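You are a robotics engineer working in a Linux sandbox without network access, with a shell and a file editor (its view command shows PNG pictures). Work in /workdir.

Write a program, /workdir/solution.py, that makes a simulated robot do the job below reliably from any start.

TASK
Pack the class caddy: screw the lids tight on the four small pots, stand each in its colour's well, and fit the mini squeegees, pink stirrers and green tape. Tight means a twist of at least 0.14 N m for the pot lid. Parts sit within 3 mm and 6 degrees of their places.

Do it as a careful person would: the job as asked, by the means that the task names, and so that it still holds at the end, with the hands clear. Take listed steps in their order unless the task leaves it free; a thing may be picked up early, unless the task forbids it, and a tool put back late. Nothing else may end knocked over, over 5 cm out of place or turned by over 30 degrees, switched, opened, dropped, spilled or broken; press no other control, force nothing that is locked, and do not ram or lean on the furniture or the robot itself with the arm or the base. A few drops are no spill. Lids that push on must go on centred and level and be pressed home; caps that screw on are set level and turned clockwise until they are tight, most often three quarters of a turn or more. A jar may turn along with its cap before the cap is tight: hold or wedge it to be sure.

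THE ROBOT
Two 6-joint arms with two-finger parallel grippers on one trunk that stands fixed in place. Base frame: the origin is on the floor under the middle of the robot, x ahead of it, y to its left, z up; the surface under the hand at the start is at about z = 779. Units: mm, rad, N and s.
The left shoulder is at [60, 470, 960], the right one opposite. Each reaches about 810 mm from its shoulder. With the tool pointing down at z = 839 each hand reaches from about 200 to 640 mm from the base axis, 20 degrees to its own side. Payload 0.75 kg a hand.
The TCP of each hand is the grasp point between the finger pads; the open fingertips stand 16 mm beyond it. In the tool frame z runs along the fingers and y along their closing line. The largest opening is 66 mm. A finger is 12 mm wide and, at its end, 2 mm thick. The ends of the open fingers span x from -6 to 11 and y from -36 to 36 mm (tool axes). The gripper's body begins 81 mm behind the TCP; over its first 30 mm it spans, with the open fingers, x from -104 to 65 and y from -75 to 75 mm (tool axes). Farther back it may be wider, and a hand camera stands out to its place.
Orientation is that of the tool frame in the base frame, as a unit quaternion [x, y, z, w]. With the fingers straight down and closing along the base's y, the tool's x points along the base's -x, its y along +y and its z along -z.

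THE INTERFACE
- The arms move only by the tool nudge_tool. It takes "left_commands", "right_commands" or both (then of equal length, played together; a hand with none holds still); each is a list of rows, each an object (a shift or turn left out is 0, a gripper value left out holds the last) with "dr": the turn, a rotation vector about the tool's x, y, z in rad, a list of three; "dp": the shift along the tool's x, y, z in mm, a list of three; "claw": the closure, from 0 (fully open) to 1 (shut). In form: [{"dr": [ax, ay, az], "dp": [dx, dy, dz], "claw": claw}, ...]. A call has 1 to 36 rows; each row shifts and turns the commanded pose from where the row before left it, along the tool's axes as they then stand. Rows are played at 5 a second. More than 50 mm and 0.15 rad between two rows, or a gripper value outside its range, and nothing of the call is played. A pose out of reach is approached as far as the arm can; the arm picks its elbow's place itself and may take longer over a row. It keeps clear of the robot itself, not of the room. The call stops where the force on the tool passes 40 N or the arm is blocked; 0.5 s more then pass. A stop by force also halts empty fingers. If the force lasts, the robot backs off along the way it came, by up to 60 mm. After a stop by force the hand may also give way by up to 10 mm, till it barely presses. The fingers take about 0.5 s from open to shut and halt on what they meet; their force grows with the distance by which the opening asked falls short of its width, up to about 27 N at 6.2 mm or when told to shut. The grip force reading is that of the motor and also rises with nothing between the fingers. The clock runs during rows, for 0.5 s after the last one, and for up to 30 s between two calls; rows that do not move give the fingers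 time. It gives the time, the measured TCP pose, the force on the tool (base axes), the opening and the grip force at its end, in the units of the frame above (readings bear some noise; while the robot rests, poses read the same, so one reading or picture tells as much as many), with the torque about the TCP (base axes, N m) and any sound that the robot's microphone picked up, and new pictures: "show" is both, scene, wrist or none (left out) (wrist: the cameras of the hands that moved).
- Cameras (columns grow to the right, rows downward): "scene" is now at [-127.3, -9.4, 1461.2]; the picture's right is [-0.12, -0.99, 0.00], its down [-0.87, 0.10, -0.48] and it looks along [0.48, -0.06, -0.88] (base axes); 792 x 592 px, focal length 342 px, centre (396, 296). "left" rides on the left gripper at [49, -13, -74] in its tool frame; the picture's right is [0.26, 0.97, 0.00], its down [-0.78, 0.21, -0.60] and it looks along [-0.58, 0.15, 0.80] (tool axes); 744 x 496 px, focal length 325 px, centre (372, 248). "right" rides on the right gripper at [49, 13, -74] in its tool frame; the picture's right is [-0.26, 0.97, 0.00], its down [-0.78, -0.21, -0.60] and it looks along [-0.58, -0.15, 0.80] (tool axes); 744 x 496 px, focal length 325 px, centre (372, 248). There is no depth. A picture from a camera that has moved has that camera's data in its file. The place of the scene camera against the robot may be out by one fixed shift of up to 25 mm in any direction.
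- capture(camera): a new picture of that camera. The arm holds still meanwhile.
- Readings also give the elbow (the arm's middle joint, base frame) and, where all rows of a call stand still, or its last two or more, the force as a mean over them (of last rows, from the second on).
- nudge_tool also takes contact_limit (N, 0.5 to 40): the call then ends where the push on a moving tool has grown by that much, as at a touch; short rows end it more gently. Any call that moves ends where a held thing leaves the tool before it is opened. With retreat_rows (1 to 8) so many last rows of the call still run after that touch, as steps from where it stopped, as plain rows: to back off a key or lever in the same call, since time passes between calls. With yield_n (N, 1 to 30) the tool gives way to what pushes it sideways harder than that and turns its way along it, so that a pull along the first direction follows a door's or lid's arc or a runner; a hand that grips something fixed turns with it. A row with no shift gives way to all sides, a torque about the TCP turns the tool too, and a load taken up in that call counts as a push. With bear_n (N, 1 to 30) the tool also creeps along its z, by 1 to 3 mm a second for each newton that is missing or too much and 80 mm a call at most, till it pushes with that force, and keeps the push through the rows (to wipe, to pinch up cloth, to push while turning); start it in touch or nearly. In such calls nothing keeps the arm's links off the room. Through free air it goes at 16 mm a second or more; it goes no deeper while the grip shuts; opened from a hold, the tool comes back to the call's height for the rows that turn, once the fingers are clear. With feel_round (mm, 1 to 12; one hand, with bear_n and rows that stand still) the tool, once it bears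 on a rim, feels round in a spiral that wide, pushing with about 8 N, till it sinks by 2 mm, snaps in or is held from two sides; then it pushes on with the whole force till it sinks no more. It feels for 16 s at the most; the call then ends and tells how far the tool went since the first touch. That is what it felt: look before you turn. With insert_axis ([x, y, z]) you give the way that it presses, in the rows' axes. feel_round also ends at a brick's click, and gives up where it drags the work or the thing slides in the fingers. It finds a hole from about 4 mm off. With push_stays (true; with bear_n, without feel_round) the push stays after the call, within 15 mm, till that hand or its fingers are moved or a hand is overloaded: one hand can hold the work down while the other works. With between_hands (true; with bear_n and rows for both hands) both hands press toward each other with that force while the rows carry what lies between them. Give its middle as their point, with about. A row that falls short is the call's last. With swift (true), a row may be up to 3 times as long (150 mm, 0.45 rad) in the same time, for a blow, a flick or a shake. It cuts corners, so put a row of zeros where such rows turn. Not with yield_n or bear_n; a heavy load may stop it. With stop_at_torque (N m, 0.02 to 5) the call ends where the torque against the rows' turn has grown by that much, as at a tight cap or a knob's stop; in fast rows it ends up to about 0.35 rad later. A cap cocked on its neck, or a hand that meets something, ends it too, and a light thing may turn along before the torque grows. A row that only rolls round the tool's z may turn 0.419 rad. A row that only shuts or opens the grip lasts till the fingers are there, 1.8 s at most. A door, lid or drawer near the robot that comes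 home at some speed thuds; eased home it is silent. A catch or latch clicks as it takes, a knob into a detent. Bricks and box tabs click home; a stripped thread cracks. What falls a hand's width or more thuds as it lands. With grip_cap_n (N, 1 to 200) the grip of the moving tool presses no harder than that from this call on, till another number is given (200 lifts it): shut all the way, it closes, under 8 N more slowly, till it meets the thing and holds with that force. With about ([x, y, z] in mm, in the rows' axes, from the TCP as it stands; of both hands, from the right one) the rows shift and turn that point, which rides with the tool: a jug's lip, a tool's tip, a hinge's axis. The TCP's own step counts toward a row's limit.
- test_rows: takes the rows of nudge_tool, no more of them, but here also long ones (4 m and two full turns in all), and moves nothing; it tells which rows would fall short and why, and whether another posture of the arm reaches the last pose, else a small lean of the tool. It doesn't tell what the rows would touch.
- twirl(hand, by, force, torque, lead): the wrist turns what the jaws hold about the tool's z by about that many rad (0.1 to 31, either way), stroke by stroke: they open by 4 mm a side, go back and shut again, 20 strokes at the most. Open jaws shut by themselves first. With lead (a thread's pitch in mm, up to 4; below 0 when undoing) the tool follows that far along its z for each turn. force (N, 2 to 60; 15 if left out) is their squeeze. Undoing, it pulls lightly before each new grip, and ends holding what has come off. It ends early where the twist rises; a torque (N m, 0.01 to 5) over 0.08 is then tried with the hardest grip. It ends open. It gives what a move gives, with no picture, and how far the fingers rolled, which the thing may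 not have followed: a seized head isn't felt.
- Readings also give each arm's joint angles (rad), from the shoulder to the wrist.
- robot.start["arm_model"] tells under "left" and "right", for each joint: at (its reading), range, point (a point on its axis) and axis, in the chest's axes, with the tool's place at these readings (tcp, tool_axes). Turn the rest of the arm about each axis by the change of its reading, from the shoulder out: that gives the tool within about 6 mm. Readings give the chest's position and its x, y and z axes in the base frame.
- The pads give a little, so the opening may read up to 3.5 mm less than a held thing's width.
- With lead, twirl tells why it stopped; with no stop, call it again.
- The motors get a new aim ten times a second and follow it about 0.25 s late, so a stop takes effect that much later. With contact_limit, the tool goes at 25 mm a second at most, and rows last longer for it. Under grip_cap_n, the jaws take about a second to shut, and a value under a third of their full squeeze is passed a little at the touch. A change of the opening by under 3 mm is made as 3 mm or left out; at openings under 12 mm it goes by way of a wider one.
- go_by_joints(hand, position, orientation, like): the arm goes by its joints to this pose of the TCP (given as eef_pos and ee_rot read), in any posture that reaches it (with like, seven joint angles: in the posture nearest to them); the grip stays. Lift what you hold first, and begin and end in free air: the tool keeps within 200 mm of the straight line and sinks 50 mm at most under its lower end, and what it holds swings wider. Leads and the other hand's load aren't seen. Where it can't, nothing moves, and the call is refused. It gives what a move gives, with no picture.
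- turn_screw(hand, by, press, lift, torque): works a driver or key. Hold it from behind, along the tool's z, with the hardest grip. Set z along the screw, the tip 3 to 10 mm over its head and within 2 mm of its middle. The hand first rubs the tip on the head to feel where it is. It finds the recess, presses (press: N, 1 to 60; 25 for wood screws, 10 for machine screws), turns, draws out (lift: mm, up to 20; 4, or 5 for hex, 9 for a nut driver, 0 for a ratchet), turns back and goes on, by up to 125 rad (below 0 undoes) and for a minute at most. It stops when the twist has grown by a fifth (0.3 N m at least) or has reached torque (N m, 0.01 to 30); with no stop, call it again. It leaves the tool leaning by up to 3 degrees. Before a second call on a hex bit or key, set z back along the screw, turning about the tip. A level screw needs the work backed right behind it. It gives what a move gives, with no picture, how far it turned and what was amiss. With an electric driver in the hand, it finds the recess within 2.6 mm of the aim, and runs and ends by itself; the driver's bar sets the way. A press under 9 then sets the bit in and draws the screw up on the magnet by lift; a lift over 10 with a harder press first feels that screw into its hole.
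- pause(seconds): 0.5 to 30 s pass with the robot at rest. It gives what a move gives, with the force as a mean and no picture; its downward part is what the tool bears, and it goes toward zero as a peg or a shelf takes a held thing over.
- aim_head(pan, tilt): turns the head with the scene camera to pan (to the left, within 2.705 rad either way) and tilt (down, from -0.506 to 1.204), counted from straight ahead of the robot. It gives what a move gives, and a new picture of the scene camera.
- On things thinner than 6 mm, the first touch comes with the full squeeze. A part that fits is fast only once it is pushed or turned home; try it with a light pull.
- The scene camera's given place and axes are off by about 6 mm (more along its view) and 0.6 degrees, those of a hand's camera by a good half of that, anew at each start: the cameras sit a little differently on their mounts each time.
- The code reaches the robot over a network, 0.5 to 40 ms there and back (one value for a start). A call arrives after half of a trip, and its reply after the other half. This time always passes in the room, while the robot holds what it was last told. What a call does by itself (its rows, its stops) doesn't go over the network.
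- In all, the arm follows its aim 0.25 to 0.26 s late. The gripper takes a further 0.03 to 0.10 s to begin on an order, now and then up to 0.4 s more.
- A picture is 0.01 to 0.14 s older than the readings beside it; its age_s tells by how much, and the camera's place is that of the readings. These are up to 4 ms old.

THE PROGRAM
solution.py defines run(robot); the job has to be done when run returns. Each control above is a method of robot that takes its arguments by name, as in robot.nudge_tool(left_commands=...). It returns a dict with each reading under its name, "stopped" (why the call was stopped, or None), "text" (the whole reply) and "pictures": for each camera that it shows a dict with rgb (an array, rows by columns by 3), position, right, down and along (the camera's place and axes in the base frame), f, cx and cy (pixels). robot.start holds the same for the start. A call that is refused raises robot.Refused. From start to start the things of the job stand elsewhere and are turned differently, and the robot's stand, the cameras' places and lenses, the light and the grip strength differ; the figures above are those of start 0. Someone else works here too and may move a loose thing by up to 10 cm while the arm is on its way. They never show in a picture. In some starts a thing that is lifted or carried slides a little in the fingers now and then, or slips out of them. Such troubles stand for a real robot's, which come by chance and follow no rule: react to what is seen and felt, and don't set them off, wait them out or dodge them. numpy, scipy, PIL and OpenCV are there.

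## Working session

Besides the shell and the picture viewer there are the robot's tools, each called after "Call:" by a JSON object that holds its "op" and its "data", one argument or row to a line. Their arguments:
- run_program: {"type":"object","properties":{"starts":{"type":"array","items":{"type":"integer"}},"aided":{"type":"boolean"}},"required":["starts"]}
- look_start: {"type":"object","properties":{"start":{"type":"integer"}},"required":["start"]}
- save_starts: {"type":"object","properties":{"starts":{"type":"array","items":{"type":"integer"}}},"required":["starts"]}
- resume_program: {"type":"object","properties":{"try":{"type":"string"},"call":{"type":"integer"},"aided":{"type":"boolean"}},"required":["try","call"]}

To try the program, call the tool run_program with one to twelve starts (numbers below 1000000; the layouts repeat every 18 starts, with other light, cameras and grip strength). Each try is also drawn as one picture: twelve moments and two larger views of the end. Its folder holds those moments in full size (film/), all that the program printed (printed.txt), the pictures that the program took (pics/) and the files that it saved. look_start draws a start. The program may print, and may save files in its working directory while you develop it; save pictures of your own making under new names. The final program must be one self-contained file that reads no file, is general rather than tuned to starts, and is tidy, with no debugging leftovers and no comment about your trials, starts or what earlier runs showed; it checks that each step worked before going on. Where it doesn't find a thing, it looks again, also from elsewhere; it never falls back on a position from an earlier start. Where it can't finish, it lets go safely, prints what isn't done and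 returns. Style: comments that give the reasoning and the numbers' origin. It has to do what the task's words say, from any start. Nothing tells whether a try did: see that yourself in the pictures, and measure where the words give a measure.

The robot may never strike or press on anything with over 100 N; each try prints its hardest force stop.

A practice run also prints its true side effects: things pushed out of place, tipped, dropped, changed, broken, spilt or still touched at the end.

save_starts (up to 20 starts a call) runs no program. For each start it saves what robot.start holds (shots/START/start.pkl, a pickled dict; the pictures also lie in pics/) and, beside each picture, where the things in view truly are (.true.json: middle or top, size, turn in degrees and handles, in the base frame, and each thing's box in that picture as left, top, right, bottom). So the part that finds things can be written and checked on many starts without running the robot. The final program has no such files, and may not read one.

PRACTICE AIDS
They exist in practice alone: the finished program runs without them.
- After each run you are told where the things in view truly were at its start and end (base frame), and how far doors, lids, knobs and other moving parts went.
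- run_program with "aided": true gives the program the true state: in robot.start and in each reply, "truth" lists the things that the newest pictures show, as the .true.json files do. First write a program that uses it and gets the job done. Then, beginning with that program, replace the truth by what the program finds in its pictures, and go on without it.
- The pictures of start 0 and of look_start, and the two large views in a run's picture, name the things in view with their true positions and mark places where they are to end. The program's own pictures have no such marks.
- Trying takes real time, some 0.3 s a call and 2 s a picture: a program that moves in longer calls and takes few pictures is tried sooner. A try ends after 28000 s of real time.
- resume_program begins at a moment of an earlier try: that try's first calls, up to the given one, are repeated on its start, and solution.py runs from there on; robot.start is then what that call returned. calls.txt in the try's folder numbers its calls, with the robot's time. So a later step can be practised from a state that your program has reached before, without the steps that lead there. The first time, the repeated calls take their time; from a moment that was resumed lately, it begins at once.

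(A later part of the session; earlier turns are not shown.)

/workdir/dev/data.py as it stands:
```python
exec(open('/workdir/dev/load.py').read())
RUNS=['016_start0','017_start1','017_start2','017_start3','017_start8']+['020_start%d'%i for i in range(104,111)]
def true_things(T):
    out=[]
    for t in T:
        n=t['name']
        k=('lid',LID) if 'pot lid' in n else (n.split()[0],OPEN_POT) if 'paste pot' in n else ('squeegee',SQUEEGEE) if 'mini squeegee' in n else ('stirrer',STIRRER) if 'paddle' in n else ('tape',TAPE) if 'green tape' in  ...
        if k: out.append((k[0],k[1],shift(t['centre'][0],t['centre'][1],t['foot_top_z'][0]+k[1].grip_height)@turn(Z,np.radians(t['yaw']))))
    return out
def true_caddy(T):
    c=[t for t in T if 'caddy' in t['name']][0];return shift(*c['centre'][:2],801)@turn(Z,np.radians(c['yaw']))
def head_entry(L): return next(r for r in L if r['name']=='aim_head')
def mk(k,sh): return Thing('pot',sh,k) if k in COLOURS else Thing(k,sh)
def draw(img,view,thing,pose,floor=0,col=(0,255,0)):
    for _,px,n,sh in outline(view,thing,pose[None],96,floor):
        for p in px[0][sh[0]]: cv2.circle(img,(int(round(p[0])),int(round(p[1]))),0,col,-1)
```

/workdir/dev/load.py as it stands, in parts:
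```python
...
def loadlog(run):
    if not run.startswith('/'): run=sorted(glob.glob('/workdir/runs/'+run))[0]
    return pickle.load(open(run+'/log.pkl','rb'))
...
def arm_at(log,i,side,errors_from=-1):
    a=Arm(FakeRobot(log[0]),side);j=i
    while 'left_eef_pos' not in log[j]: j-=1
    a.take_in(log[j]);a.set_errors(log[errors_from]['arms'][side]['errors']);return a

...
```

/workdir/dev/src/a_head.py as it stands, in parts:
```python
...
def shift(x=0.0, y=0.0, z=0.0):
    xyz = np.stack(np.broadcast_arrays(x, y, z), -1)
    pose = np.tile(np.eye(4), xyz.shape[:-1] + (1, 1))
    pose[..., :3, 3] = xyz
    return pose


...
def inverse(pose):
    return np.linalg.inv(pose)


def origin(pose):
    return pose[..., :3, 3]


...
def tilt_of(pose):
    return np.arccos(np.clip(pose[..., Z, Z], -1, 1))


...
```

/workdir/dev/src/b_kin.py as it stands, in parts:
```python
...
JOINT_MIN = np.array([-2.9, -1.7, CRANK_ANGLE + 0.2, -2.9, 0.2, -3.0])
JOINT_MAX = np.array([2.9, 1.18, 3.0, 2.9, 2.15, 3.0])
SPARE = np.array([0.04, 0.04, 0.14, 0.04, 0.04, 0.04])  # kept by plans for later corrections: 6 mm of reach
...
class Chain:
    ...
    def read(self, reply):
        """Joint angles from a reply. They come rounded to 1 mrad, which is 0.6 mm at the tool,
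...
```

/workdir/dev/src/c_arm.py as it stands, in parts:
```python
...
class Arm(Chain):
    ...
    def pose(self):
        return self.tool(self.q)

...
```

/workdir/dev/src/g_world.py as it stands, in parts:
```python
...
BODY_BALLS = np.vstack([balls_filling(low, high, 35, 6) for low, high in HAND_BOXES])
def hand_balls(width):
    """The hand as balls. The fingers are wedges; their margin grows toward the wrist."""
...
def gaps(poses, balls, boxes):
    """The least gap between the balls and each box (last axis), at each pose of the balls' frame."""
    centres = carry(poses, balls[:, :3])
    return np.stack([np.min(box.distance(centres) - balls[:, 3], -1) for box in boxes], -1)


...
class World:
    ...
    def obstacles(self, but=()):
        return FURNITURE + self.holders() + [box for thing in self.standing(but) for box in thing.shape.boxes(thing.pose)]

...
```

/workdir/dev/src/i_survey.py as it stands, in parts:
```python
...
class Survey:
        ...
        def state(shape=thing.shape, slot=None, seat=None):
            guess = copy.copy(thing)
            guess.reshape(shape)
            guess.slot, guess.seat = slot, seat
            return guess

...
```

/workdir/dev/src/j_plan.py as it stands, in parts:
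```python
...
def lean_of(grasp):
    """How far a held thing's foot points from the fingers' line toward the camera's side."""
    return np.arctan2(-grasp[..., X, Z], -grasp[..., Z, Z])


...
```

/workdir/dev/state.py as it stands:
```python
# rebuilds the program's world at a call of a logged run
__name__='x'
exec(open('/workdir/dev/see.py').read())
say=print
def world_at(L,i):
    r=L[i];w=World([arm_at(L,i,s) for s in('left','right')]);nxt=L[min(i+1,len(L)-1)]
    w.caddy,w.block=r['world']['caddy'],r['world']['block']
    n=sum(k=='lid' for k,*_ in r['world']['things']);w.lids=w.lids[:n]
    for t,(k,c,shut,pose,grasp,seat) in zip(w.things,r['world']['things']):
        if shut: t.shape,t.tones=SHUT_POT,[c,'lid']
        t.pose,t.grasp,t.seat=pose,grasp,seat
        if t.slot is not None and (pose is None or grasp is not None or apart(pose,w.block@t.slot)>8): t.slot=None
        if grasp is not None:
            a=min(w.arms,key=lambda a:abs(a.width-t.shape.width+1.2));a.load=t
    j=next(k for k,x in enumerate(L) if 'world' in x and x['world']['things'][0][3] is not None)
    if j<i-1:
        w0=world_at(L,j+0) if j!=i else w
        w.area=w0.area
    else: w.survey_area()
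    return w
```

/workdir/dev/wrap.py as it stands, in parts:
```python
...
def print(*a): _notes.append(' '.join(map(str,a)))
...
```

```bash
cd /workdir && cat dev/src/a_head.py dev/src/c_arm.py dev/src/d_shapes.py; cat dev/see.py dev/trace.py /tmp/t12.py
```

```text
"""Pack the class caddy with two arms.

Lengths are in mm and angles in rad. A pose is a 4 x 4 matrix; arrays of poses broadcast.
"""
import copy
import itertools
from collections import Counter
from contextlib import suppress
from functools import partial

import cv2
import numpy as np
from scipy.optimize import least_squares
from scipy.spatial import Delaunay
from scipy.spatial.transform import Rotation


class Setback(Exception):
    """A step did not work out; looking again and trying anew may help."""


# ---------------------------------------------------------------------------------------------
# Poses
# ---------------------------------------------------------------------------------------------

X, Y, Z = 0, 1, 2


def shift(x=0.0, y=0.0, z=0.0):
    xyz = np.stack(np.broadcast_arrays(x, y, z), -1)
    pose = np.tile(np.eye(4), xyz.shape[:-1] + (1, 1))
    pose[..., :3, 3] = xyz
    return pose


def turn(axis, angle):
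    i, j = (axis + 1) % 3, (axis + 2) % 3
    pose = np.tile(np.eye(4), np.shape(angle) + (1, 1))
    pose[..., i, i] = pose[..., j, j] = np.cos(angle)
    pose[..., j, i], pose[..., i, j] = np.sin(angle), -np.sin(angle)
    return pose


def frame(position, axes):
    pose = np.eye(4)
    pose[:3, :3], pose[:3, 3] = axes, position
    return pose


def step_pose(step):
    """The pose for a step of six numbers: a shift and a rotation vector."""
    return frame(step[:3], cv2.Rodrigues(np.array(step[3:], float))[0])


def step_between(start, end):
    """The step, in the axes of start, that leads from one pose to the other."""
    pose = inverse(start) @ end
    return np.concatenate([pose[..., :3, 3], Rotation.from_matrix(pose[..., :3, :3]).as_rotvec()], -1)


def inverse(pose):
    return np.linalg.inv(pose)


def origin(pose):
    return pose[..., :3, 3]


def carry(pose, points):
    """Points (n x 3) given in the frame of the pose(s), seen from the outer frame."""
    return points @ np.swapaxes(pose[..., :3, :3], -1, -2) + pose[..., None, :3, 3]


def yaw_of(pose):
    return np.arctan2(pose[..., Y, X], pose[..., X, X])


def tilt_of(pose):
    return np.arccos(np.clip(pose[..., Z, Z], -1, 1))


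def length(vectors):
    return np.linalg.norm(vectors, axis=-1)


def unit(vectors):
    return vectors / np.maximum(length(vectors), 1e-9)[..., None]


def apart(a, b):
    """Distance between two poses along the table."""
    return length(origin(a)[..., :2] - origin(b)[..., :2])


def grid(xs, ys, pitch):
    """Shifts that cover a rectangle."""
    x, y = np.meshgrid(np.arange(xs[0], xs[1] + 0.01, pitch), np.arange(ys[0], ys[1] + 0.01, pitch))
    return shift(x.ravel(), y.ravel())


def combine(outer, inner):
    """Every pose of one array after every pose of another."""
    return (outer[:, None] @ inner).reshape(-1, 4, 4)


def spins(count):
    return turn(Z, np.arange(count) * 2 * np.pi / count)


DOWN = turn(Y, np.pi)  # the tool with its fingers straight down


# ---------------------------------------------------------------------------------------------
# Driving an arm
# ---------------------------------------------------------------------------------------------

OPEN = 66.0
ROW_SHIFT, ROW_TURN, ROW_ROLL, CALL_ROWS = 45.0, 0.14, 0.4, 36  # just inside nudge_tool's limits
GENTLE = 0.35  # the share of these limits at which a hand moves close to things
# A joint sags under weight and stops short by friction, so its aim must lead it (rad). Both are
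# measured in free air: upright (first row), and what is added for each rad of the shoulder's lean.
SAG = np.array([[0, -12.7, -7.5, 0, 0, 0], [0, -14.2, 0, 0, 0, 0]]) / 1000
FRICTION = np.array([[2.4, 10.7, 8.5, 3.2, 4, 2.4], [0, 7.5, 0, 0, 0, 0]]) / 1000
STIFFNESS = np.array([150, 230, 230, 60, 100, 10])  # N m per rad of lead, from the torque readings


class Arm(Chain):
    """Moves in joint space, since that is where friction and the arm's errors are simple."""

    def __init__(self, robot, side):
        super().__init__(side, robot.start)
        self.robot = robot
        self.load = None  # the thing in the fingers
        self.take_in(robot.start)
        self.aim_from_here()

    def take_in(self, reply):
        self.reply = reply
        self.q = self.read(reply)
        self.width = reply[self.side + "_width"]

    @property
    def pose(self):
        return self.tool(self.q)

    def lead(self, q, way):
        """For joints that are falling (way -1), at rest (0) or rising (1)."""
        return np.dot([1, q[SHOULDER]], SAG + way * FRICTION)

    def aim_from_here(self):
        self.aim, self.aim_q = tool_reading(self.reply, self.side), self.q.copy()

    def agree_on_aim(self):
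        """Rows count from the robot's own aim, which it never tells. go_by_joints sets it outright."""
        aim_q = self.q + self.lead(self.q, 0)
        aim = self.believed(aim_q)
        self.take_in(self.robot.go_by_joints(hand=self.side, position=origin(aim).tolist(),
                                             orientation=Rotation.from_matrix(aim[:3, :3]).as_quat().tolist(),
                                             like=self.reply[self.side + "_joint angles"]))
        self.aim, self.aim_q = aim, aim_q

    def play(self, rows):
        for first in range(0, len(rows), CALL_ROWS):
            self.take_in(self.robot.nudge_tool(**{self.side + "_commands": rows[first:first + CALL_ROWS]}))
            if self.reply["stopped"] or "out of reach" in self.reply["text"]:
                self.aim_from_here()  # near enough to back off by
                raise Setback(self.reply["stopped"] or f"the {self.side} hand fell short of its aim")

    def send(self, aims, pace=1.0):
        """Lead the motors' aim through these joint angles."""
        rows = []
        for aim_q in aims:
            only_roll = np.abs(aim_q - self.aim_q)[:ROLL].max() < 1e-9
            limits = pace * np.array([ROW_SHIFT, ROW_ROLL if only_roll else ROW_TURN])
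            for count in itertools.count(1):
                poses = self.believed(np.linspace(self.aim_q, aim_q, count + 1))
                if np.all(length(step_between(poses[:-1], poses[1:]).reshape(-1, 2, 3)) <= limits):
                    break
            for pose in poses[1:]:
                # The robot rounds each row; doing so here keeps both counts of the aim the same.
                step = step_between(self.aim, pose)
                rows.append({"dp": step[:3].round(1).tolist(), "dr": step[3:].round(4).tolist()})
                self.aim = self.aim @ step_pose(rows[-1]["dp"] + rows[-1]["dr"])
            self.aim_q = aim_q
        self.play(rows + [{}] * (len(rows) > 2))  # after a longer move the arm needs a row to come to rest

    def follow(self, path, pace=1.0):
        """Take the joints along a path, each aim leading its joint in the way that it is going."""
        at, lead, aims = self.q, self.aim_q - self.q, []
        for q in path:
            moves = np.abs(q - at) > 0.0007  # half a motor's count
            at, lead = np.where(moves, q, at), np.where(moves, self.lead(q, np.sign(q - at)), lead)
            aims.append(at + lead)
        self.send(aims, pace)

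    def slide(self, pose):
        """Move the tool along a straight line. It ends about a mm astray, differently each time."""
        start = self.pose
        step = step_between(start, pose)
        count = int(max(length(step[:3]) / ROW_SHIFT, length(step[3:]) / ROW_TURN) / GENTLE) + 1
        path = self.solve(np.array([start @ step_pose(step * (i + 1) / count) for i in range(count)]))
        if not reached(path).all():
            raise Setback(f"the {self.side} arm does not reach there")
        self.follow(path)

    def settle(self, pose, within, tries=4):
        """Slide to a pose, and again while the tool is farther from it than this (in x, y and z)."""
        for _ in range(tries):
            self.slide(pose)
            if length((origin(self.pose) - origin(pose)) / within) < 1:
                break

    def relax(self):
        """Stop pressing, so that the arm does not jump when it lets go of something."""
        self.send([self.q + self.lead(self.q, 0)])

    def holds(self, shape):
        return abs(self.width - shape.width + 1.2) < 3  # the pads give by about 1.2 mm

    def grip(self, width):
        self.play([{"claw": float(np.clip(1 - width / OPEN, 0, 1))}, {}])


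# ---------------------------------------------------------------------------------------------
# The things, as measured in close pictures
# ---------------------------------------------------------------------------------------------

TABLE = 779.0
COLOURS = ("red", "yellow", "white", "blue")

# The caddy's frame lies in the middle of its top, x from the red well to the blue, y to the back.
CADDY_SIZE = np.array([250.0, 125.0, 22.0])
CADDY_TOP = TABLE + CADDY_SIZE[Z]
WELLS = {colour: (x, -28.0) for colour, x in zip(COLOURS, (-90.0, -30.0, 30.0, 90.0))}
RING_RADIUS = 28.0  # outer edge of the painted ring round a well
SLOTS = {"squeegee": [(-95.0, 38.0), (-45.0, 38.0)], "stirrer": [(68.0, 38.0), (103.0, 38.0)]}
SLOT_SIZE = {"squeegee": (37.0, 5.7), "stirrer": (8.7, 4.7)}
PEG, PEG_RADIUS, PEG_HEIGHT = (15.0, 38.0), 12.0, 20.0
HOLE_DEPTH = 15.0

# The drying block's frame is in the middle of its top too, x from the squeegees to the stirrers.
BLOCK_SIZE = np.array([104.0, 90.0, 29.0])
BLOCK_SLOTS = {"squeegee": [(-24.0, -25.0), (-24.0, 25.0)], "stirrer": [(33.0, -25.0), (33.0, 25.0)]}
BLOCK_DEPTH = 24.0


def circle(radius, z, count=48):
    angles = np.linspace(0, 2 * np.pi, count, endpoint=False)
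    return np.stack([radius * np.cos(angles), radius * np.sin(angles), np.full(count, z)], 1)


def drum(radius, low, high, chamfer=0.0):
    ends = [circle(radius - chamfer, low), circle(radius - chamfer, high)] if chamfer else []
    return np.vstack([circle(radius, low + chamfer), circle(radius, high - chamfer)] + ends)


def slab(*levels):
    """A flat convex part from its (width, thickness, height) at several levels."""
    return np.array([[x * width / 2, y * thickness / 2, z] for width, thickness, z in levels
                     for x in (-1, 1) for y in (-1, 1)])


def rounded_slab(width, thickness, low, high, radius):
    corners = slab(*[(width - 2 * radius, thickness - 2 * radius, z) for z in (low + radius, high - radius)])
    ways = np.sign(corners - corners.mean(0))[:, None] * unit(np.array(list(np.ndindex(2, 2, 2))[1:]))
    return np.vstack(corners[:, None] + radius * ways)


class Box:
    """An obstacle: a box whose upright edges may be rounded, up to a cylinder."""

    def __init__(self, pose, low, high, rounded=False):
        self.into = inverse(pose @ shift(*np.add(low, high) / 2))
        self.half, self.top = np.subtract(high, low) / 2, (pose @ shift(*high))[Z, 3]
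        self.radius = min(self.half[:2]) if rounded else 0.0

    def distance(self, points):
        beyond = np.abs(points @ self.into[:3, :3].T + self.into[:3, 3]) - self.half
        x, y, z = beyond[..., X] + self.radius, beyond[..., Y] + self.radius, beyond[..., Z]
        side = np.hypot(np.maximum(x, 0), np.maximum(y, 0)) + np.minimum(np.maximum(x, y), 0) - self.radius
        return np.hypot(np.maximum(side, 0), np.maximum(z, 0)) + np.minimum(np.maximum(side, z), 0)


class Shape:
    """A thing's form as convex parts, given upright from its foot. Its own frame is at the
    height where it is gripped, and x is the way across which it is gripped."""

    def __init__(self, parts, grip_height, is_round, lying_tilt=np.pi / 2):
        self.parts = [part - [0, 0, grip_height] for part in parts]
        self.points = np.vstack(self.parts)
        self.grip_height, self.is_round = grip_height, is_round
        self.width = 2 * self.points[:, X].max()
        self.middle = shift(*(self.points.min(0) + self.points.max(0)) / 2)
        self.upright, self.lying = self.resting(np.eye(4)), self.resting(turn(X, lying_tilt))
        self.alike = spins(24 if is_round else 2)  # turns that leave it looking the same

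    def boxes(self, pose):
        return [Box(pose, part.min(0), part.max(0), self.is_round) for part in self.parts]

    def foot(self, pose):
        """Height of the lowest point."""
        return carry(pose, self.points)[..., Z].min(-1)

    def resting(self, attitude):
        """The attitude (a turn), set down on the table with its middle over the origin."""
        centred = attitude @ inverse(self.middle)
        return shift(z=TABLE - self.foot(centred)) @ centred


LID = Shape([drum(22.7, 0, 12, 0.8)], 6, True)
OPEN_POT = Shape([drum(22, 0, 27, 1.5), drum(20.25, 26, 36)], 17, True)
SHUT_POT = Shape([drum(22, 0, 27, 1.5), drum(22.7, 27, 39, 0.8)], 33, True)
TAPE = Shape([drum(20.6, 0, 15)], 7.5, True)
CADDY = Shape([slab((*CADDY_SIZE[:2], 0), CADDY_SIZE)], CADDY_SIZE[Z], False)
PEG_SHAPE = Shape([drum(PEG_RADIUS, 0, PEG_HEIGHT)], 10, True)
# Lying, a squeegee rests on its blade's end and its thicker handle, 0.06 rad off level.
SQUEEGEE = Shape([slab((34, 1.2, 0), (36, 4.3, 5), (36, 4.3, 39)), rounded_slab(36, 9, 39, 52, 2)],
                 45, False, np.pi / 2 - 0.06)
STIRRER = Shape([slab((7.85, 3.8, 0), (7.85, 3.8, 53.2)),
                 slab(*[(width, 3.8, z) for width, z in ((7.85, 52.2), (15.6, 60.2), (15.6, 78.8), (14.4, 81.2),
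                                                         (11, 83.2), (6, 84.5), (0.5, 85))])], 69, False)
# usage: see.py run idx,idx|a-b [scale] [crop]
exec(open('/workdir/dev/data.py').read())
SH={'lid':LID,'tape':TAPE,'squeegee':SQUEEGEE,'stirrer':STIRRER}
def things_of(r):
    out=[]
    for k,c,shut,pose,grasp,seat in r['world']['things']:
        t=Thing(k,SH.get(k) or (SHUT_POT if shut else OPEN_POT),c);t.pose,t.grasp,t.seat=pose,grasp,seat
        if shut: t.tones=[c,'lid']
        out.append(t)
    return out
def see(L,idx,sc=1,crop=None,cols=4):
    T=[]
    for i in idx:
        r=L[i];nxt=next((x for x in L[i+1:] if 'world' in x),r)
        if 'scene' in r['pictures']:
            img=pic(r,'scene')['rgb'][150:400,200:600];img=cv2.resize(img,(744,465),interpolation=cv2.INTER_CUBIC)
        else:
            a,v=view_at(L,i);img=v.rgb.copy()
            for t in things_of(nxt):
                if t.grasp is not None:
                    if abs(a.width-t.shape.width)<5: draw(img,v,t,a.pose@t.grasp)
                elif t.pose is not None and carry(inverse(v.camera)@t.pose,np.zeros((1,3)))[0,2]>40: draw(img,v,t,t.pose,t.floor(),(0,255,255))
            if nxt['world']['caddy'] is not None:
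                px=v.project(MARKS,nxt['world']['caddy'])
                for p in px[v.shows(px)]: cv2.circle(img,(int(round(p[0])),int(round(p[1]))),0,(255,0,255),-1)
            if crop: img=img[crop[1]:crop[3],crop[0]:crop[2]].copy()
        cv2.putText(img,'%d %s'%(i,'.'.join(r['stack'][-3:-1])),(3,14),0,0.5,(255,255,255));T.append(img)
    montage(T,cols,sc=sc)
if __name__=='__main__':
    L=loadlog(sys.argv[1]);idx=[]
    for s in sys.argv[2].split(','):
        a,b=(s.split('-')*2)[:2];idx+=[i for i in range(int(a),min(int(b)+1,len(L))) if L[i]['pictures']]
    sc=float(sys.argv[3]) if len(sys.argv)>3 else 0.6
    crop=eval(sys.argv[4]) if len(sys.argv)>4 else None
    w=(crop[2]-crop[0] if crop else 744)*sc
    see(L,idx,sc,crop,max(1,min(len(idx),int(1850//w))))
# trace.py run a b : calibrated tool pose, aim lead, force
exec(open('/workdir/dev/load.py').read())
L=loadlog(sys.argv[1])
for i in range(int(sys.argv[2]),int(sys.argv[3])+1):
    r=L[i];sides=[k[:-9] for k in r['args'] if k.endswith('commands')]
    if not sides: print(i,r['name'],'.'.join(r['stack'][-3:]));continue
    s=sides[0];a=arm_at(L,i,s);n=L[min(i+1,len(L)-1)]['arms'][s];aq=r['arms'][s]['aim_q']
    print(i,s[0],'.'.join(r['stack'][-5:-2])[-24:],r['args'][s+'_commands'],origin(a.pose).round(1),'lead',((aq-a.q)*1000).round().astype(int),'F',np.array(r[s+'_force']).round().astype(int),'w',a.width)
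exec(open('/workdir/dev/state.py').read())
L=loadlog(sys.argv[1]);key=sys.argv[4]
for i in range(int(sys.argv[2]),int(sys.argv[3])+1):
    r=L[i];s='left' if 'left_commands' in r['args'] else 'right' if 'right_commands' in r['args'] else None
    c=true_caddy(r['truth']) if any('caddy' in t['name'] for t in r['truth']) else c
    o=[]
    for t in r['truth']:
        if key in t['name']:
            p=origin(inverse(c)@shift(*t['centre']))
            if abs(p[1]-38)<15 and abs(p[0])<125: o.append('(%.1f %.1f %.0f t%d y%d)'%(*(p-[0,38,0]),t['tilt'],(t['yaw']-np.degrees(yaw_of(c))+90)%180-90))
    x=''
    if s: a=arm_at(L,i,s);x='%s tcp %s w %.1f'%(s[0],origin(inverse(c)@a.pose@PAD).round(1),a.width)
    print(i,'.'.join(r['stack'][-6:-3]),x,*o)
```

```bash
cd /workdir && python3 dev/see.py 044_start51 592-661 0.75 "(130,0,620,400)" && python3 dev/trace.py 044_start51 592 661 | cut -c1-50,200-400 | head -5; python3 - <<'E'
exec(open('/workdir/dev/state.py').read())
L=loadlog('044_start51')
for i in range(592,662):
    r=L[i]
    if r['pictures']:
        c=true_caddy(r['truth']) if any('caddy' in t['name'] for t in r['truth']) else c
        for t in r['truth']:
            if 'green tape' in t['name']:
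                W=world_at(L,i+1)
                a=arm_at(L,i,'right')
                g=W.tape.grasp
                est=None if g is None else a.pose@g
                print(i,'.'.join(r['stack'][-4:-2]),(origin(inverse(c)@shift(*t['centre']))-[15,38,0]).round(1),'tilt',t.get('tilt'),'est',None if est is None else ((origin(inverse(W.caddy)@est)-[15,38,0]).round(1),round(np.degrees(tilt_of(est)),1),round(lean_of(g),2), origin(g).round(1)),a.width)
E
```

```text
592 capture pack.run.hand_view
593 r park.travel.follow 11 [ 375.5 -404.4 1070.1]
594 aim_head attempt.update.head_view
595 r bring.pick.seize 2 [ 374.7 -404.5 1070.2] le
596 r seize.travel.follow 12 [ 386.2 -200.1  831.6
592 attempt.pack [ 223.5 -180.9  -15. ] tilt 0 est None 22.8
594 work.attempt [ 223.5 -180.9  -15. ] tilt 0 est None 22.8
597 bring.pick [ 223.5 -180.9  -15. ] tilt 0 est None 60.8
605 run.goes_in [ 1.4 -2.7 39. ] tilt 0 est (array([ 1.1, -2.3, 38.9]), np.float64(0.3), np.float64(-0.77), array([-0.7,  0.1, 11.5])) 40.0
610 run.goes_in [-0.6 -0.7 43. ] tilt 1 est (array([-1.3, -0.5, 42.9]), np.float64(0.7), np.float64(-0.78), array([-0.7,  0.1, 11.4])) 40.0
615 run.goes_in [-2.7  0.2 44. ] tilt 1 est (array([-2.6,  0.3, 44.5]), np.float64(1.3), np.float64(-0.78), array([-0.7,  0.1, 11.4])) 40.0
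620 run.goes_in [ 0.4 -0.7 43. ] tilt 1 est (array([-0.5, -0.5, 42.5]), np.float64(0.6), np.float64(-0.77), array([-0.7,  0.1, 11.3])) 40.0
625 run.goes_in [ 0.3  0.3 40. ] tilt 1 est (array([-0.1,  0.7, 40.2]), np.float64(0.6), np.float64(-0.77), array([-0.7,  0.1, 11.3])) 40.0
630 run.goes_in [-0.6 -0.7 44. ] tilt 1 est (array([-1.1, -0.6, 43.6]), np.float64(0.5), np.float64(-0.77), array([-0.6,  0.1, 11.3])) 40.0
635 run.goes_in [-0.7  0.3 46. ] tilt 0 est (array([-1.3,  0.1, 44.2]), np.float64(0.8), np.float64(-0.77), array([-0.7,  0.1, 11.3])) 40.0
640 run.goes_in [ 1.4 -0.7 40. ] tilt 3 est (array([ 0.6, -0.3, 40.5]), np.float64(1.9), np.float64(-0.8), array([-0.7,  0.1, 11.1])) 40.0
645 run.goes_in [-0.6 -0.7 44. ] tilt 0 est (array([-1.1, -0.2, 43.7]), np.float64(0.8), np.float64(-0.79), array([-0.6,  0.1, 11. ])) 40.0
649 pack.run [ 0.3  0.3 12. ] tilt 6 est (array([-0.3,  1.4, 13. ]), np.float64(5.2), np.float64(-0.88), array([-0.9,  0.2, 10.4])) 40.0
651 pack.run [ 0.3  1.3 11. ] tilt 1 est (array([-0.1,  2. , 11.2]), np.float64(2.1), np.float64(-0.86), array([-0.9,  0.2, 10.3])) 40.0
654 run.goes_in [ 0.4 -1.7 38. ] tilt 1 est (array([-0.4, -1.5, 38.6]), np.float64(0.4), np.float64(-0.86), array([-1. ,  0.1, 10.4])) 40.0
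658 pack.run [-0.7  0.3 10. ] tilt 2 est (array([-1. ,  1.3, 10.2]), np.float64(1.2), np.float64(-0.88), array([-1. ,  0.2, 10.2])) 40.0
660 pack.run [-0.7  0.3 11. ] tilt 1 est (array([-0.8,  1.6, 10.7]), np.float64(1.1), np.float64(-0.87), array([-1. ,  0.1, 10.3])) 40.0
```

View /tmp/ov.png

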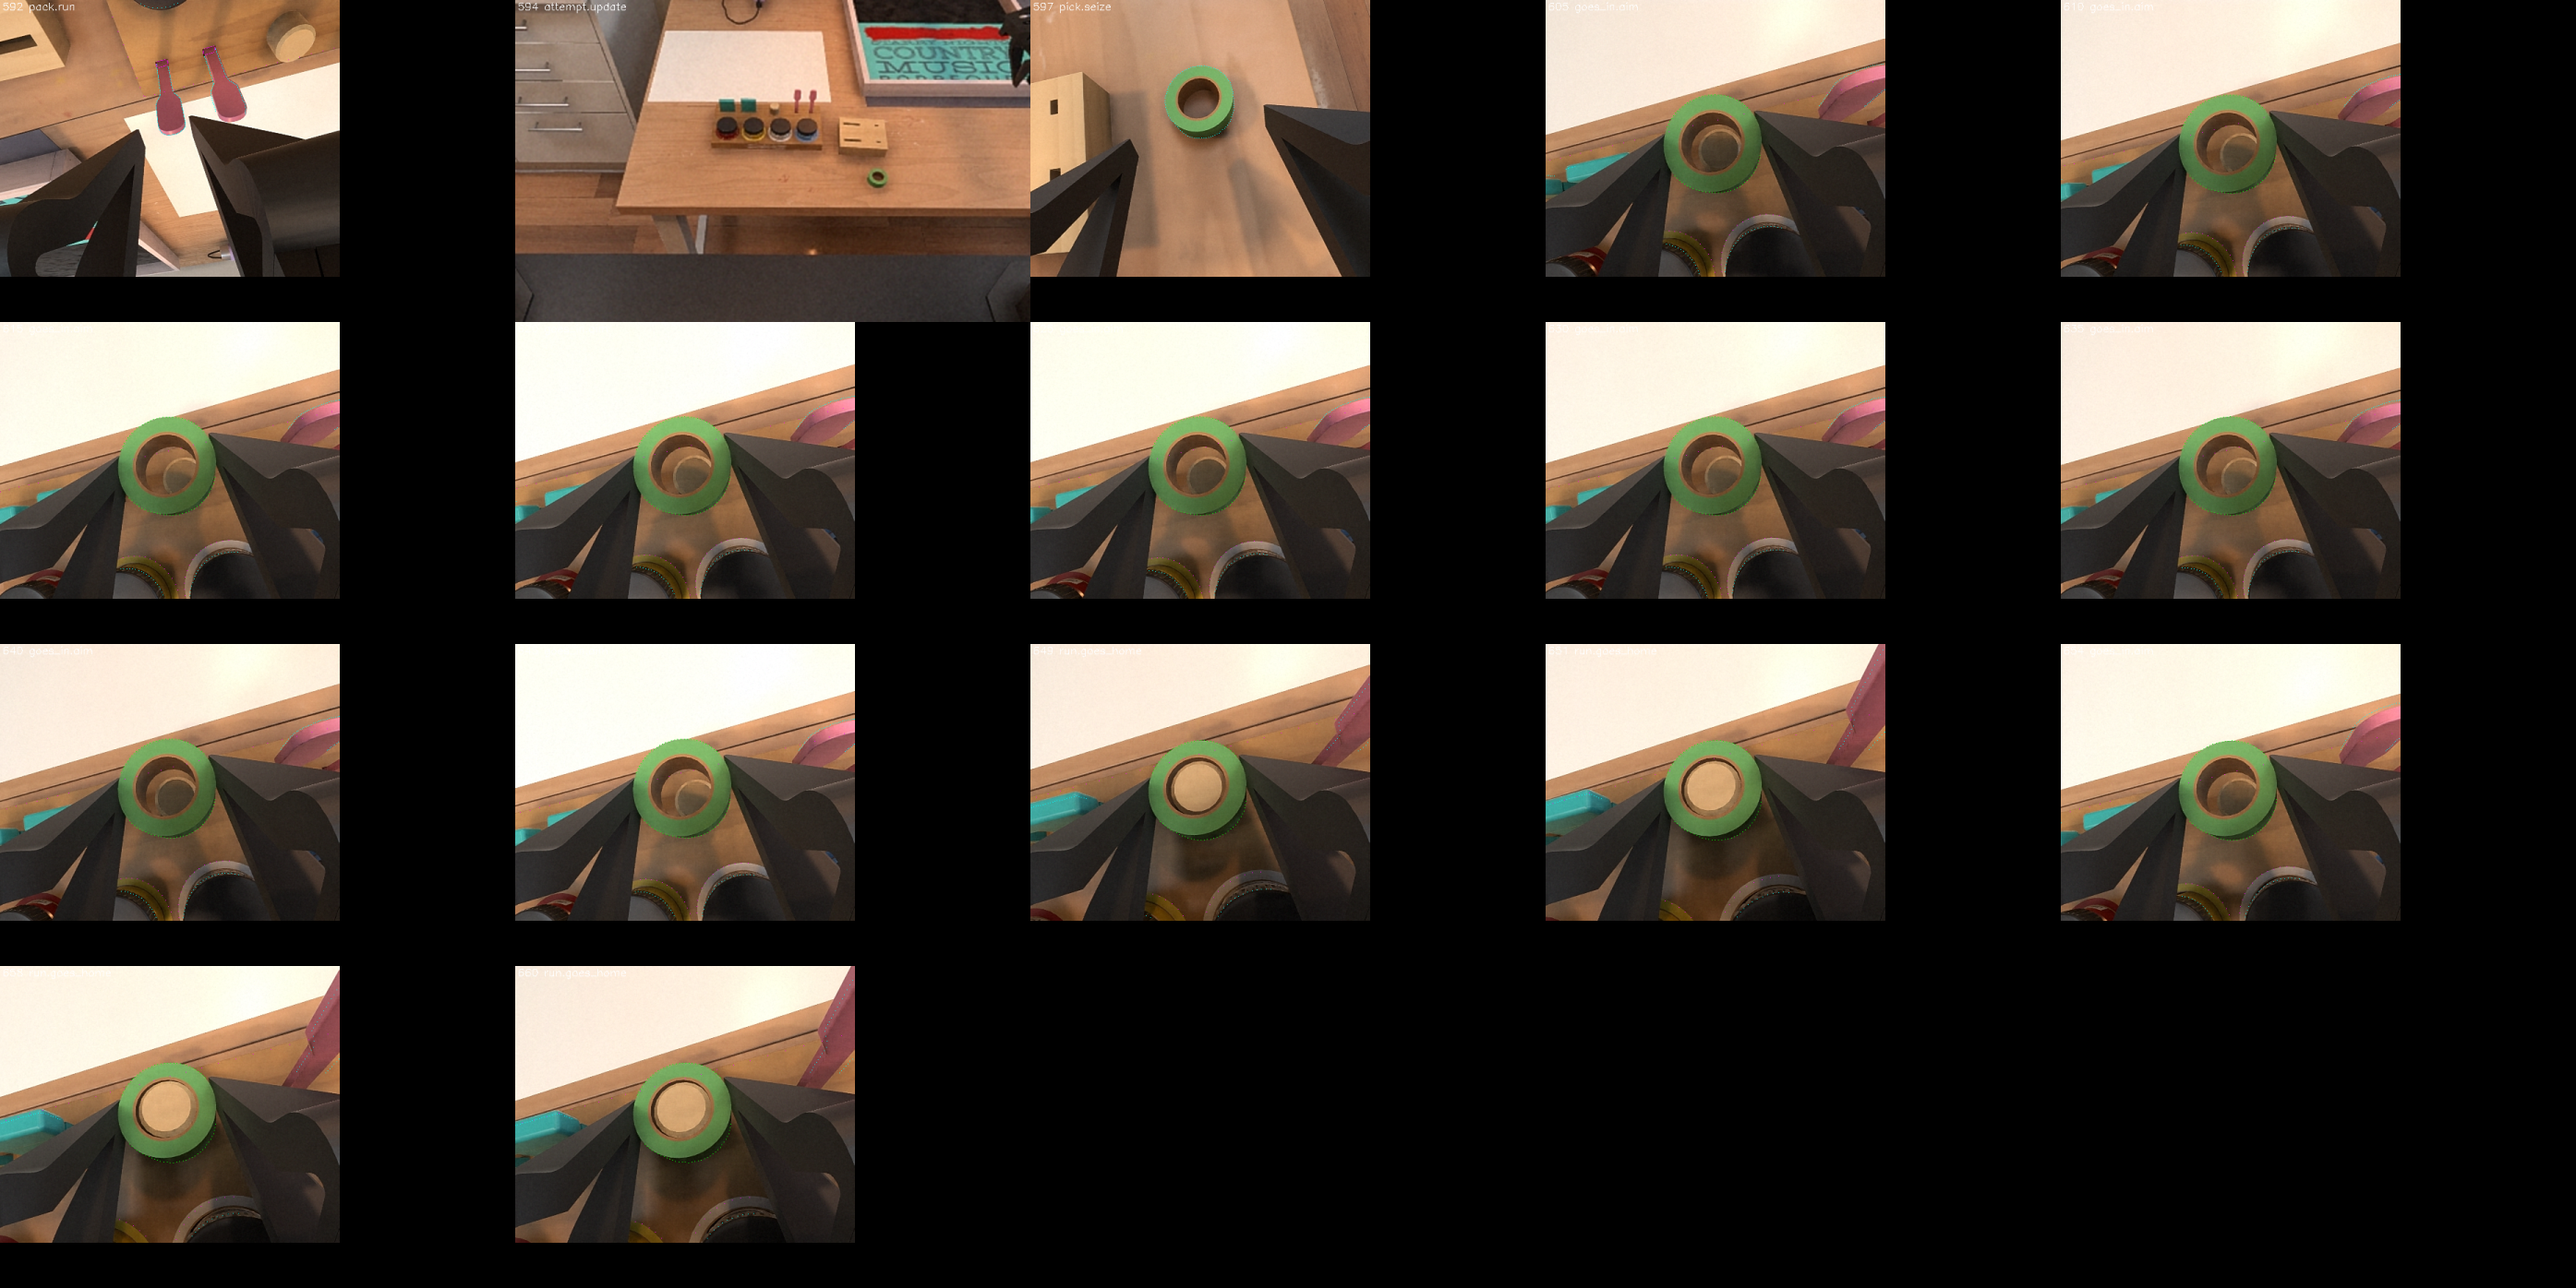

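```bash
cd /workdir && python3 - <<'E'
exec(open('/workdir/dev/state.py').read())
L=loadlog('044_start51')
for i in range(602,662):
    r=L[i]
    if 'right_commands' not in r['args']: continue
    W=world_at(L,i+1);a=arm_at(L,i,'right');aq=r['arms']['right']['aim_q']
    g=W.tape.grasp
    est=inverse(W.caddy)@a.pose@g
    bx=W.obstacles()
    gp=gaps(a.pose,BODY_BALLS,bx);gf=gaps(a.pose,hand_balls(a.width)[len(BODY_BALLS):],bx)
    print(i,'.'.join(r['stack'][-5:-2])[-22:],(origin(est)-[15,38,7.5]).round(1),'q',(a.q*1000).round().astype(int),'lead',((aq-a.q)*1000).round().astype(int),'F',np.array(r['right_force']).round().astype(int),'body %.0f(%d) fing %.0f(%d)'%(gp.min(),gp.argmin(),gf.min(),gf.argmin()))
print(JOINT_MIN,JOINT_MAX,SPARE)
print(a.pose.round(2), W.caddy.round(2))
E
```

```text
602 aim.travel.follow [ 223.6 -179.9  110.2] q [ 843  562 1382 -475 1813 -651] lead [ -2 -26 -24  -6  11  -4] F [ 1  1 -6] body 132(12) fing 115(3)
603 aim.travel.follow [ -0.9   0.5 109.2] q [  883   918   738  -665  1079 -1991] lead [  3 -10 -12  -5  -2  -5] F [-12 -14   1] body 112(10) fing 47(20)
604 aim.travel.follow [ 1.  -1.2 31. ] q [  883   988   864  -747   934 -1841] lead [  3  -4 -16  -3   7  -6] F [-4 -6  3] body 51(10) fing 12(20)
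606 goes_in.slide.follow [-1.  -1.9 25.2] q [  883  1008   843  -738   935 -1847] lead [  3  -1 -28  -5  13  -1] F [-12 -14   2] body 48(10) fing 10(4)
607 goes_in.slide.follow [-0.   0.6 18.1] q [  882  1025   838  -757   929 -1826] lead [  5  -2 -18  -3  -3   1] F [-15 -18   7] body 41(10) fing 8(4)
608 run.slide.follow [-2.8 -1.1 29.9] q [  885  1005   837  -744   937 -1840] lead [  1 -41 -19   1   9  -5] F [ 4  4 -7] body 50(10) fing 12(4)
609 aim.travel.follow [-1.5 -0.6 35.3] q [  883   998   829  -733   951 -1859] lead [ -3 -41 -19  -1  10  -5] F [ 2  2 -7] body 53(10) fing 14(20)
611 goes_in.slide.follow [-1.4 -1.8 24.5] q [  886  1012   843  -754   935 -1834] lead [ 0 -6 -4 -9  0  2] F [0 1 3] body 47(10) fing 9(4)
612 goes_in.slide.follow [-3.7  0.5 20.1] q [  886  1022   843  -770   913 -1810] lead [ -3  -1 -17  -4   8  -3] F [-1 -1  5] body 42(10) fing 4(4)
613 run.slide.follow [-4.1  0.4 27.9] q [  885  1009   841  -757   920 -1822] lead [ -3 -44 -18  -1   8  -4] F [ 1  2 -6] body 47(10) fing 10(4)
614 aim.travel.follow [-2.5  0.4 37. ] q [  884   993   841  -752   935 -1838] lead [ -2 -38 -24   6  21 -14] F [ 9 11 -7] body 52(10) fing 14(20)
616 goes_in.slide.follow [-0.9 -1.5 26.9] q [  885  1008   841  -747   939 -1834] lead [ -2  -3 -20   0   9  -7] F [-6 -6  4] body 48(10) fing 11(4)
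617 goes_in.slide.follow [ 0.1  0.4 17.4] q [  883  1026   841  -763   927 -1817] lead [ -1  -5 -19  -4  -1  -1] F [-10 -11   3] body 40(10) fing 8(4)
618 run.slide.follow [-0.4  0.8 29.7] q [  882  1008   834  -748   941 -1836] lead [  0 -43 -14   0   5  -2] F [ 7  8 -5] body 48(10) fing 11(20)
619 aim.travel.follow [-0.2 -0.5 34.9] q [  882   998   831  -731   953 -1859] lead [  4 -39 -22  -7  10  -3] F [ 3  2 -7] body 53(10) fing 13(20)
621 goes_in.slide.follow [-3.2 -0.1 28.9] q [  884  1011   829  -747   937 -1840] lead [  1   1 -25  -1   7  -8] F [-6 -6  3] body 48(10) fing 11(4)
622 goes_in.slide.follow [-2.7  1.4 20.6] q [  883  1027   829  -759   925 -1827] lead [ -4   2 -21   0   5  -3] F [-2 -2  3] body 42(10) fing 6(4)
623 run.slide.follow [-2.9  3.3 33.1] q [  880  1004   836  -754   923 -1834] lead [ -1 -34 -25   6  17  -8] F [12 15 -6] body 47(10) fing 13(20)
624 aim.travel.follow [-0.2  0.5 32.7] q [  880  1000   838  -740   942 -1852] lead [  5 -30 -30   5  22 -12] F [10 12 -6] body 50(10) fing 12(20)
626 goes_in.slide.follow [-0.2 -0.3 29.9] q [  884  1005   838  -748   944 -1838] lead [  2   3 -25  -3   7  -4] F [-2 -2  3] body 49(10) fing 12(20)
627 goes_in.slide.follow [-2.4  0.5 20.5] q [  884  1021   841  -761   920 -1817] lead [  2   4 -24  -1   9  -7] F [0 2 3] body 42(10) fing 6(4)
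628 run.slide.follow [-3.2  0.1 28. ] q [  884  1009   838  -749   927 -1827] lead [  2 -45 -16  -1   7  -6] F [ 3  3 -6] body 47(10) fing 10(4)
629 aim.travel.follow [-1.  -0.3 36.1] q [  883  1000   824  -733   958 -1859] lead [  3 -41 -16  -3   6  -4] F [ 2  2 -6] body 53(10) fing 13(20)
631 goes_in.slide.follow [-2.2 -3.4 23.9] q [  888  1014   836  -744   944 -1840] lead [  0 -14  10 -12  -6   7] F [1 2 3] body 48(10) fing 8(4)
632 goes_in.slide.follow [-2.7 -2.2 20.2] q [  889  1019   848  -770   925 -1817] lead [-5 -2  2  2 -2  2] F [1 1 8] body 44(10) fing 6(4)
633 run.slide.follow [-2.9 -1.4 28.8] q [  887  1007   841  -757   934 -1834] lead [ -4 -45 -13  -1   5   1] F [ 2  2 -6] body 49(10) fing 11(4)
634 aim.travel.follow [-1.4 -0.2 36.7] q [  882   995   833  -735   948 -1855] lead [ -2 -37 -23  -1  14  -7] F [ 1  0 -6] body 53(10) fing 14(20)
636 goes_in.slide.follow [-0.1  1.1 24. ] q [  881  1026   810  -735   956 -1859] lead [ -4 -10 -16  -5   1  -3] F [-12 -14   2] body 45(10) fing 10(4)
637 goes_in.slide.follow [-1.3  2.5 18.9] q [  881  1035   817  -752   935 -1840] lead [-4 -2 -2  2 -1  0] F [1 4 8] body 40(10) fing 7(4)
638 run.slide.follow [-1.8  2.8 27.3] q [  880  1023   810  -738   946 -1855] lead [ -3 -48 -13  -1   6  -3] F [ 3  3 -6] body 45(10) fing 11(4)
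639 aim.travel.follow [ 0.6  0.1 32.9] q [  880  1005   820  -724   962 -1866] lead [  5 -45   0  -5   5  -3] F [15 17 -7] body 51(10) fing 12(20)
641 goes_in.slide.follow [-0.5 -2.2 24.5] q [  889  1004   867  -784   922 -1799] lead [ 3 -4 -8 -7  4 -2] F [1 2 3] body 46(10) fing 10(4)
642 goes_in.slide.follow [-3.3 -0.2 20. ] q [  889  1021   853  -794   911 -1794] lead [ 2 -5 -8 -8  1 12] F [-10 -10   5] body 41(10) fing 5(4)
643 run.slide.follow [-4.7  0.4 32.3] q [  889  1001   852  -784   916 -1810] lead [  3 -38 -18   2  10  -1] F [ 8  9 -7] body 48(10) fing 12(16)
644 aim.travel.follow [-1.4 -0.1 36. ] q [  887   993   850  -771   935 -1822] lead [ -2 -39 -20  -1  12  -5] F [ 5  6 -7] body 51(10) fing 14(20)
646 goes_in.slide.follow [ 1.3  0.9 27. ] q [  882  1007   850  -766   930 -1824] lead [  0   4 -34   2  13  -5] F [-10 -10   2] body 45(10) fing 10(20)
647 goes_in.slide.follow [ 0.2  1.5 16.5] q [  883  1027   850  -784   913 -1799] lead [  4   1 -31   2   8  -8] F [-4 -4  4] body 37(10) fing 8(4)
648 goes_home.slide.follow [-0.4  2.   5.3] q [  883  1047   850  -799   897 -1772] lead [  4   6 -25  -1   3  -5] F [-3 -2  6] body 28(10) fing 6(2)
650 goes_home.slide.follow [-0.1  2.2  3.7] q [  901  1042   917  -967   860 -1595] lead [  5   0   1  -7  -4 -16] F [ 0  2 10] body 22(12) fing 4(2)
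652 run.slide.follow [-0.5 -1.  28.8] q [  904   987   939  -941   876 -1628] lead [  2 -32 -38   8  12 -16] F [ 3  2 -6] body 41(10) fing 12(4)
653 aim.travel.follow [ 0.1 -1.6 31.3] q [  899   986   913  -881   897 -1714] lead [ -3  -6 -29   6  12 -13] F [-7 -8  2] body 45(10) fing 13(20)
655 goes_in.slide.follow [-0.6 -0.4 27.5] q [  899   995   913  -895   890 -1696] lead [ -3  -1 -24  -2   2  -3] F [-8 -9  3] body 42(10) fing 11(4)
656 goes_in.slide.follow [ 0.2  0.3 15.4] q [  897  1016   911  -906   880 -1681] lead [ -2  -5 -21  -4   1   2] F [-10 -11   3] body 32(10) fing 8(4)
657 goes_home.slide.follow [-1.   1.4  2.5] q [  896  1042   908  -925   859 -1642] lead [  5   0 -19  -5   5  -7] F [-10 -15   8] body 23(12) fing 3(2)
659 goes_home.slide.follow [-0.8  1.6  3.3] q [  899  1042   915  -955   859 -1609] lead [ 4 -2  4 -6  5 -9] F [5 8 6] body 22(12) fing 3(2)
661 run.slide.follow [-3.3 -1.1 30.6] q [  903   987   926  -920   876 -1653] lead [  1 -34 -27   0  12  -6] F [ 2  2 -7] body 43(10) fing 12(4)
[-2.9 -1.7  0.4 -2.9  0.2 -3. ] [2.9  1.18 3.   2.9  2.15 3.  ] [0.04 0.04 0.14 0.04 0.04 0.04]
[[  0.64  -0.02   0.77 560.85]
 [ -0.04  -1.     0.01 -19.69]
 [  0.77  -0.03  -0.64 846.42]
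 [  0.     0.     0.     1.  ]] [[ -0.02   1.     0.   531.36]
 [ -1.    -0.02   0.    -7.5 ]
 [  0.     0.     1.   801.  ]
 [  0.     0.     0.     1.  ]]
```

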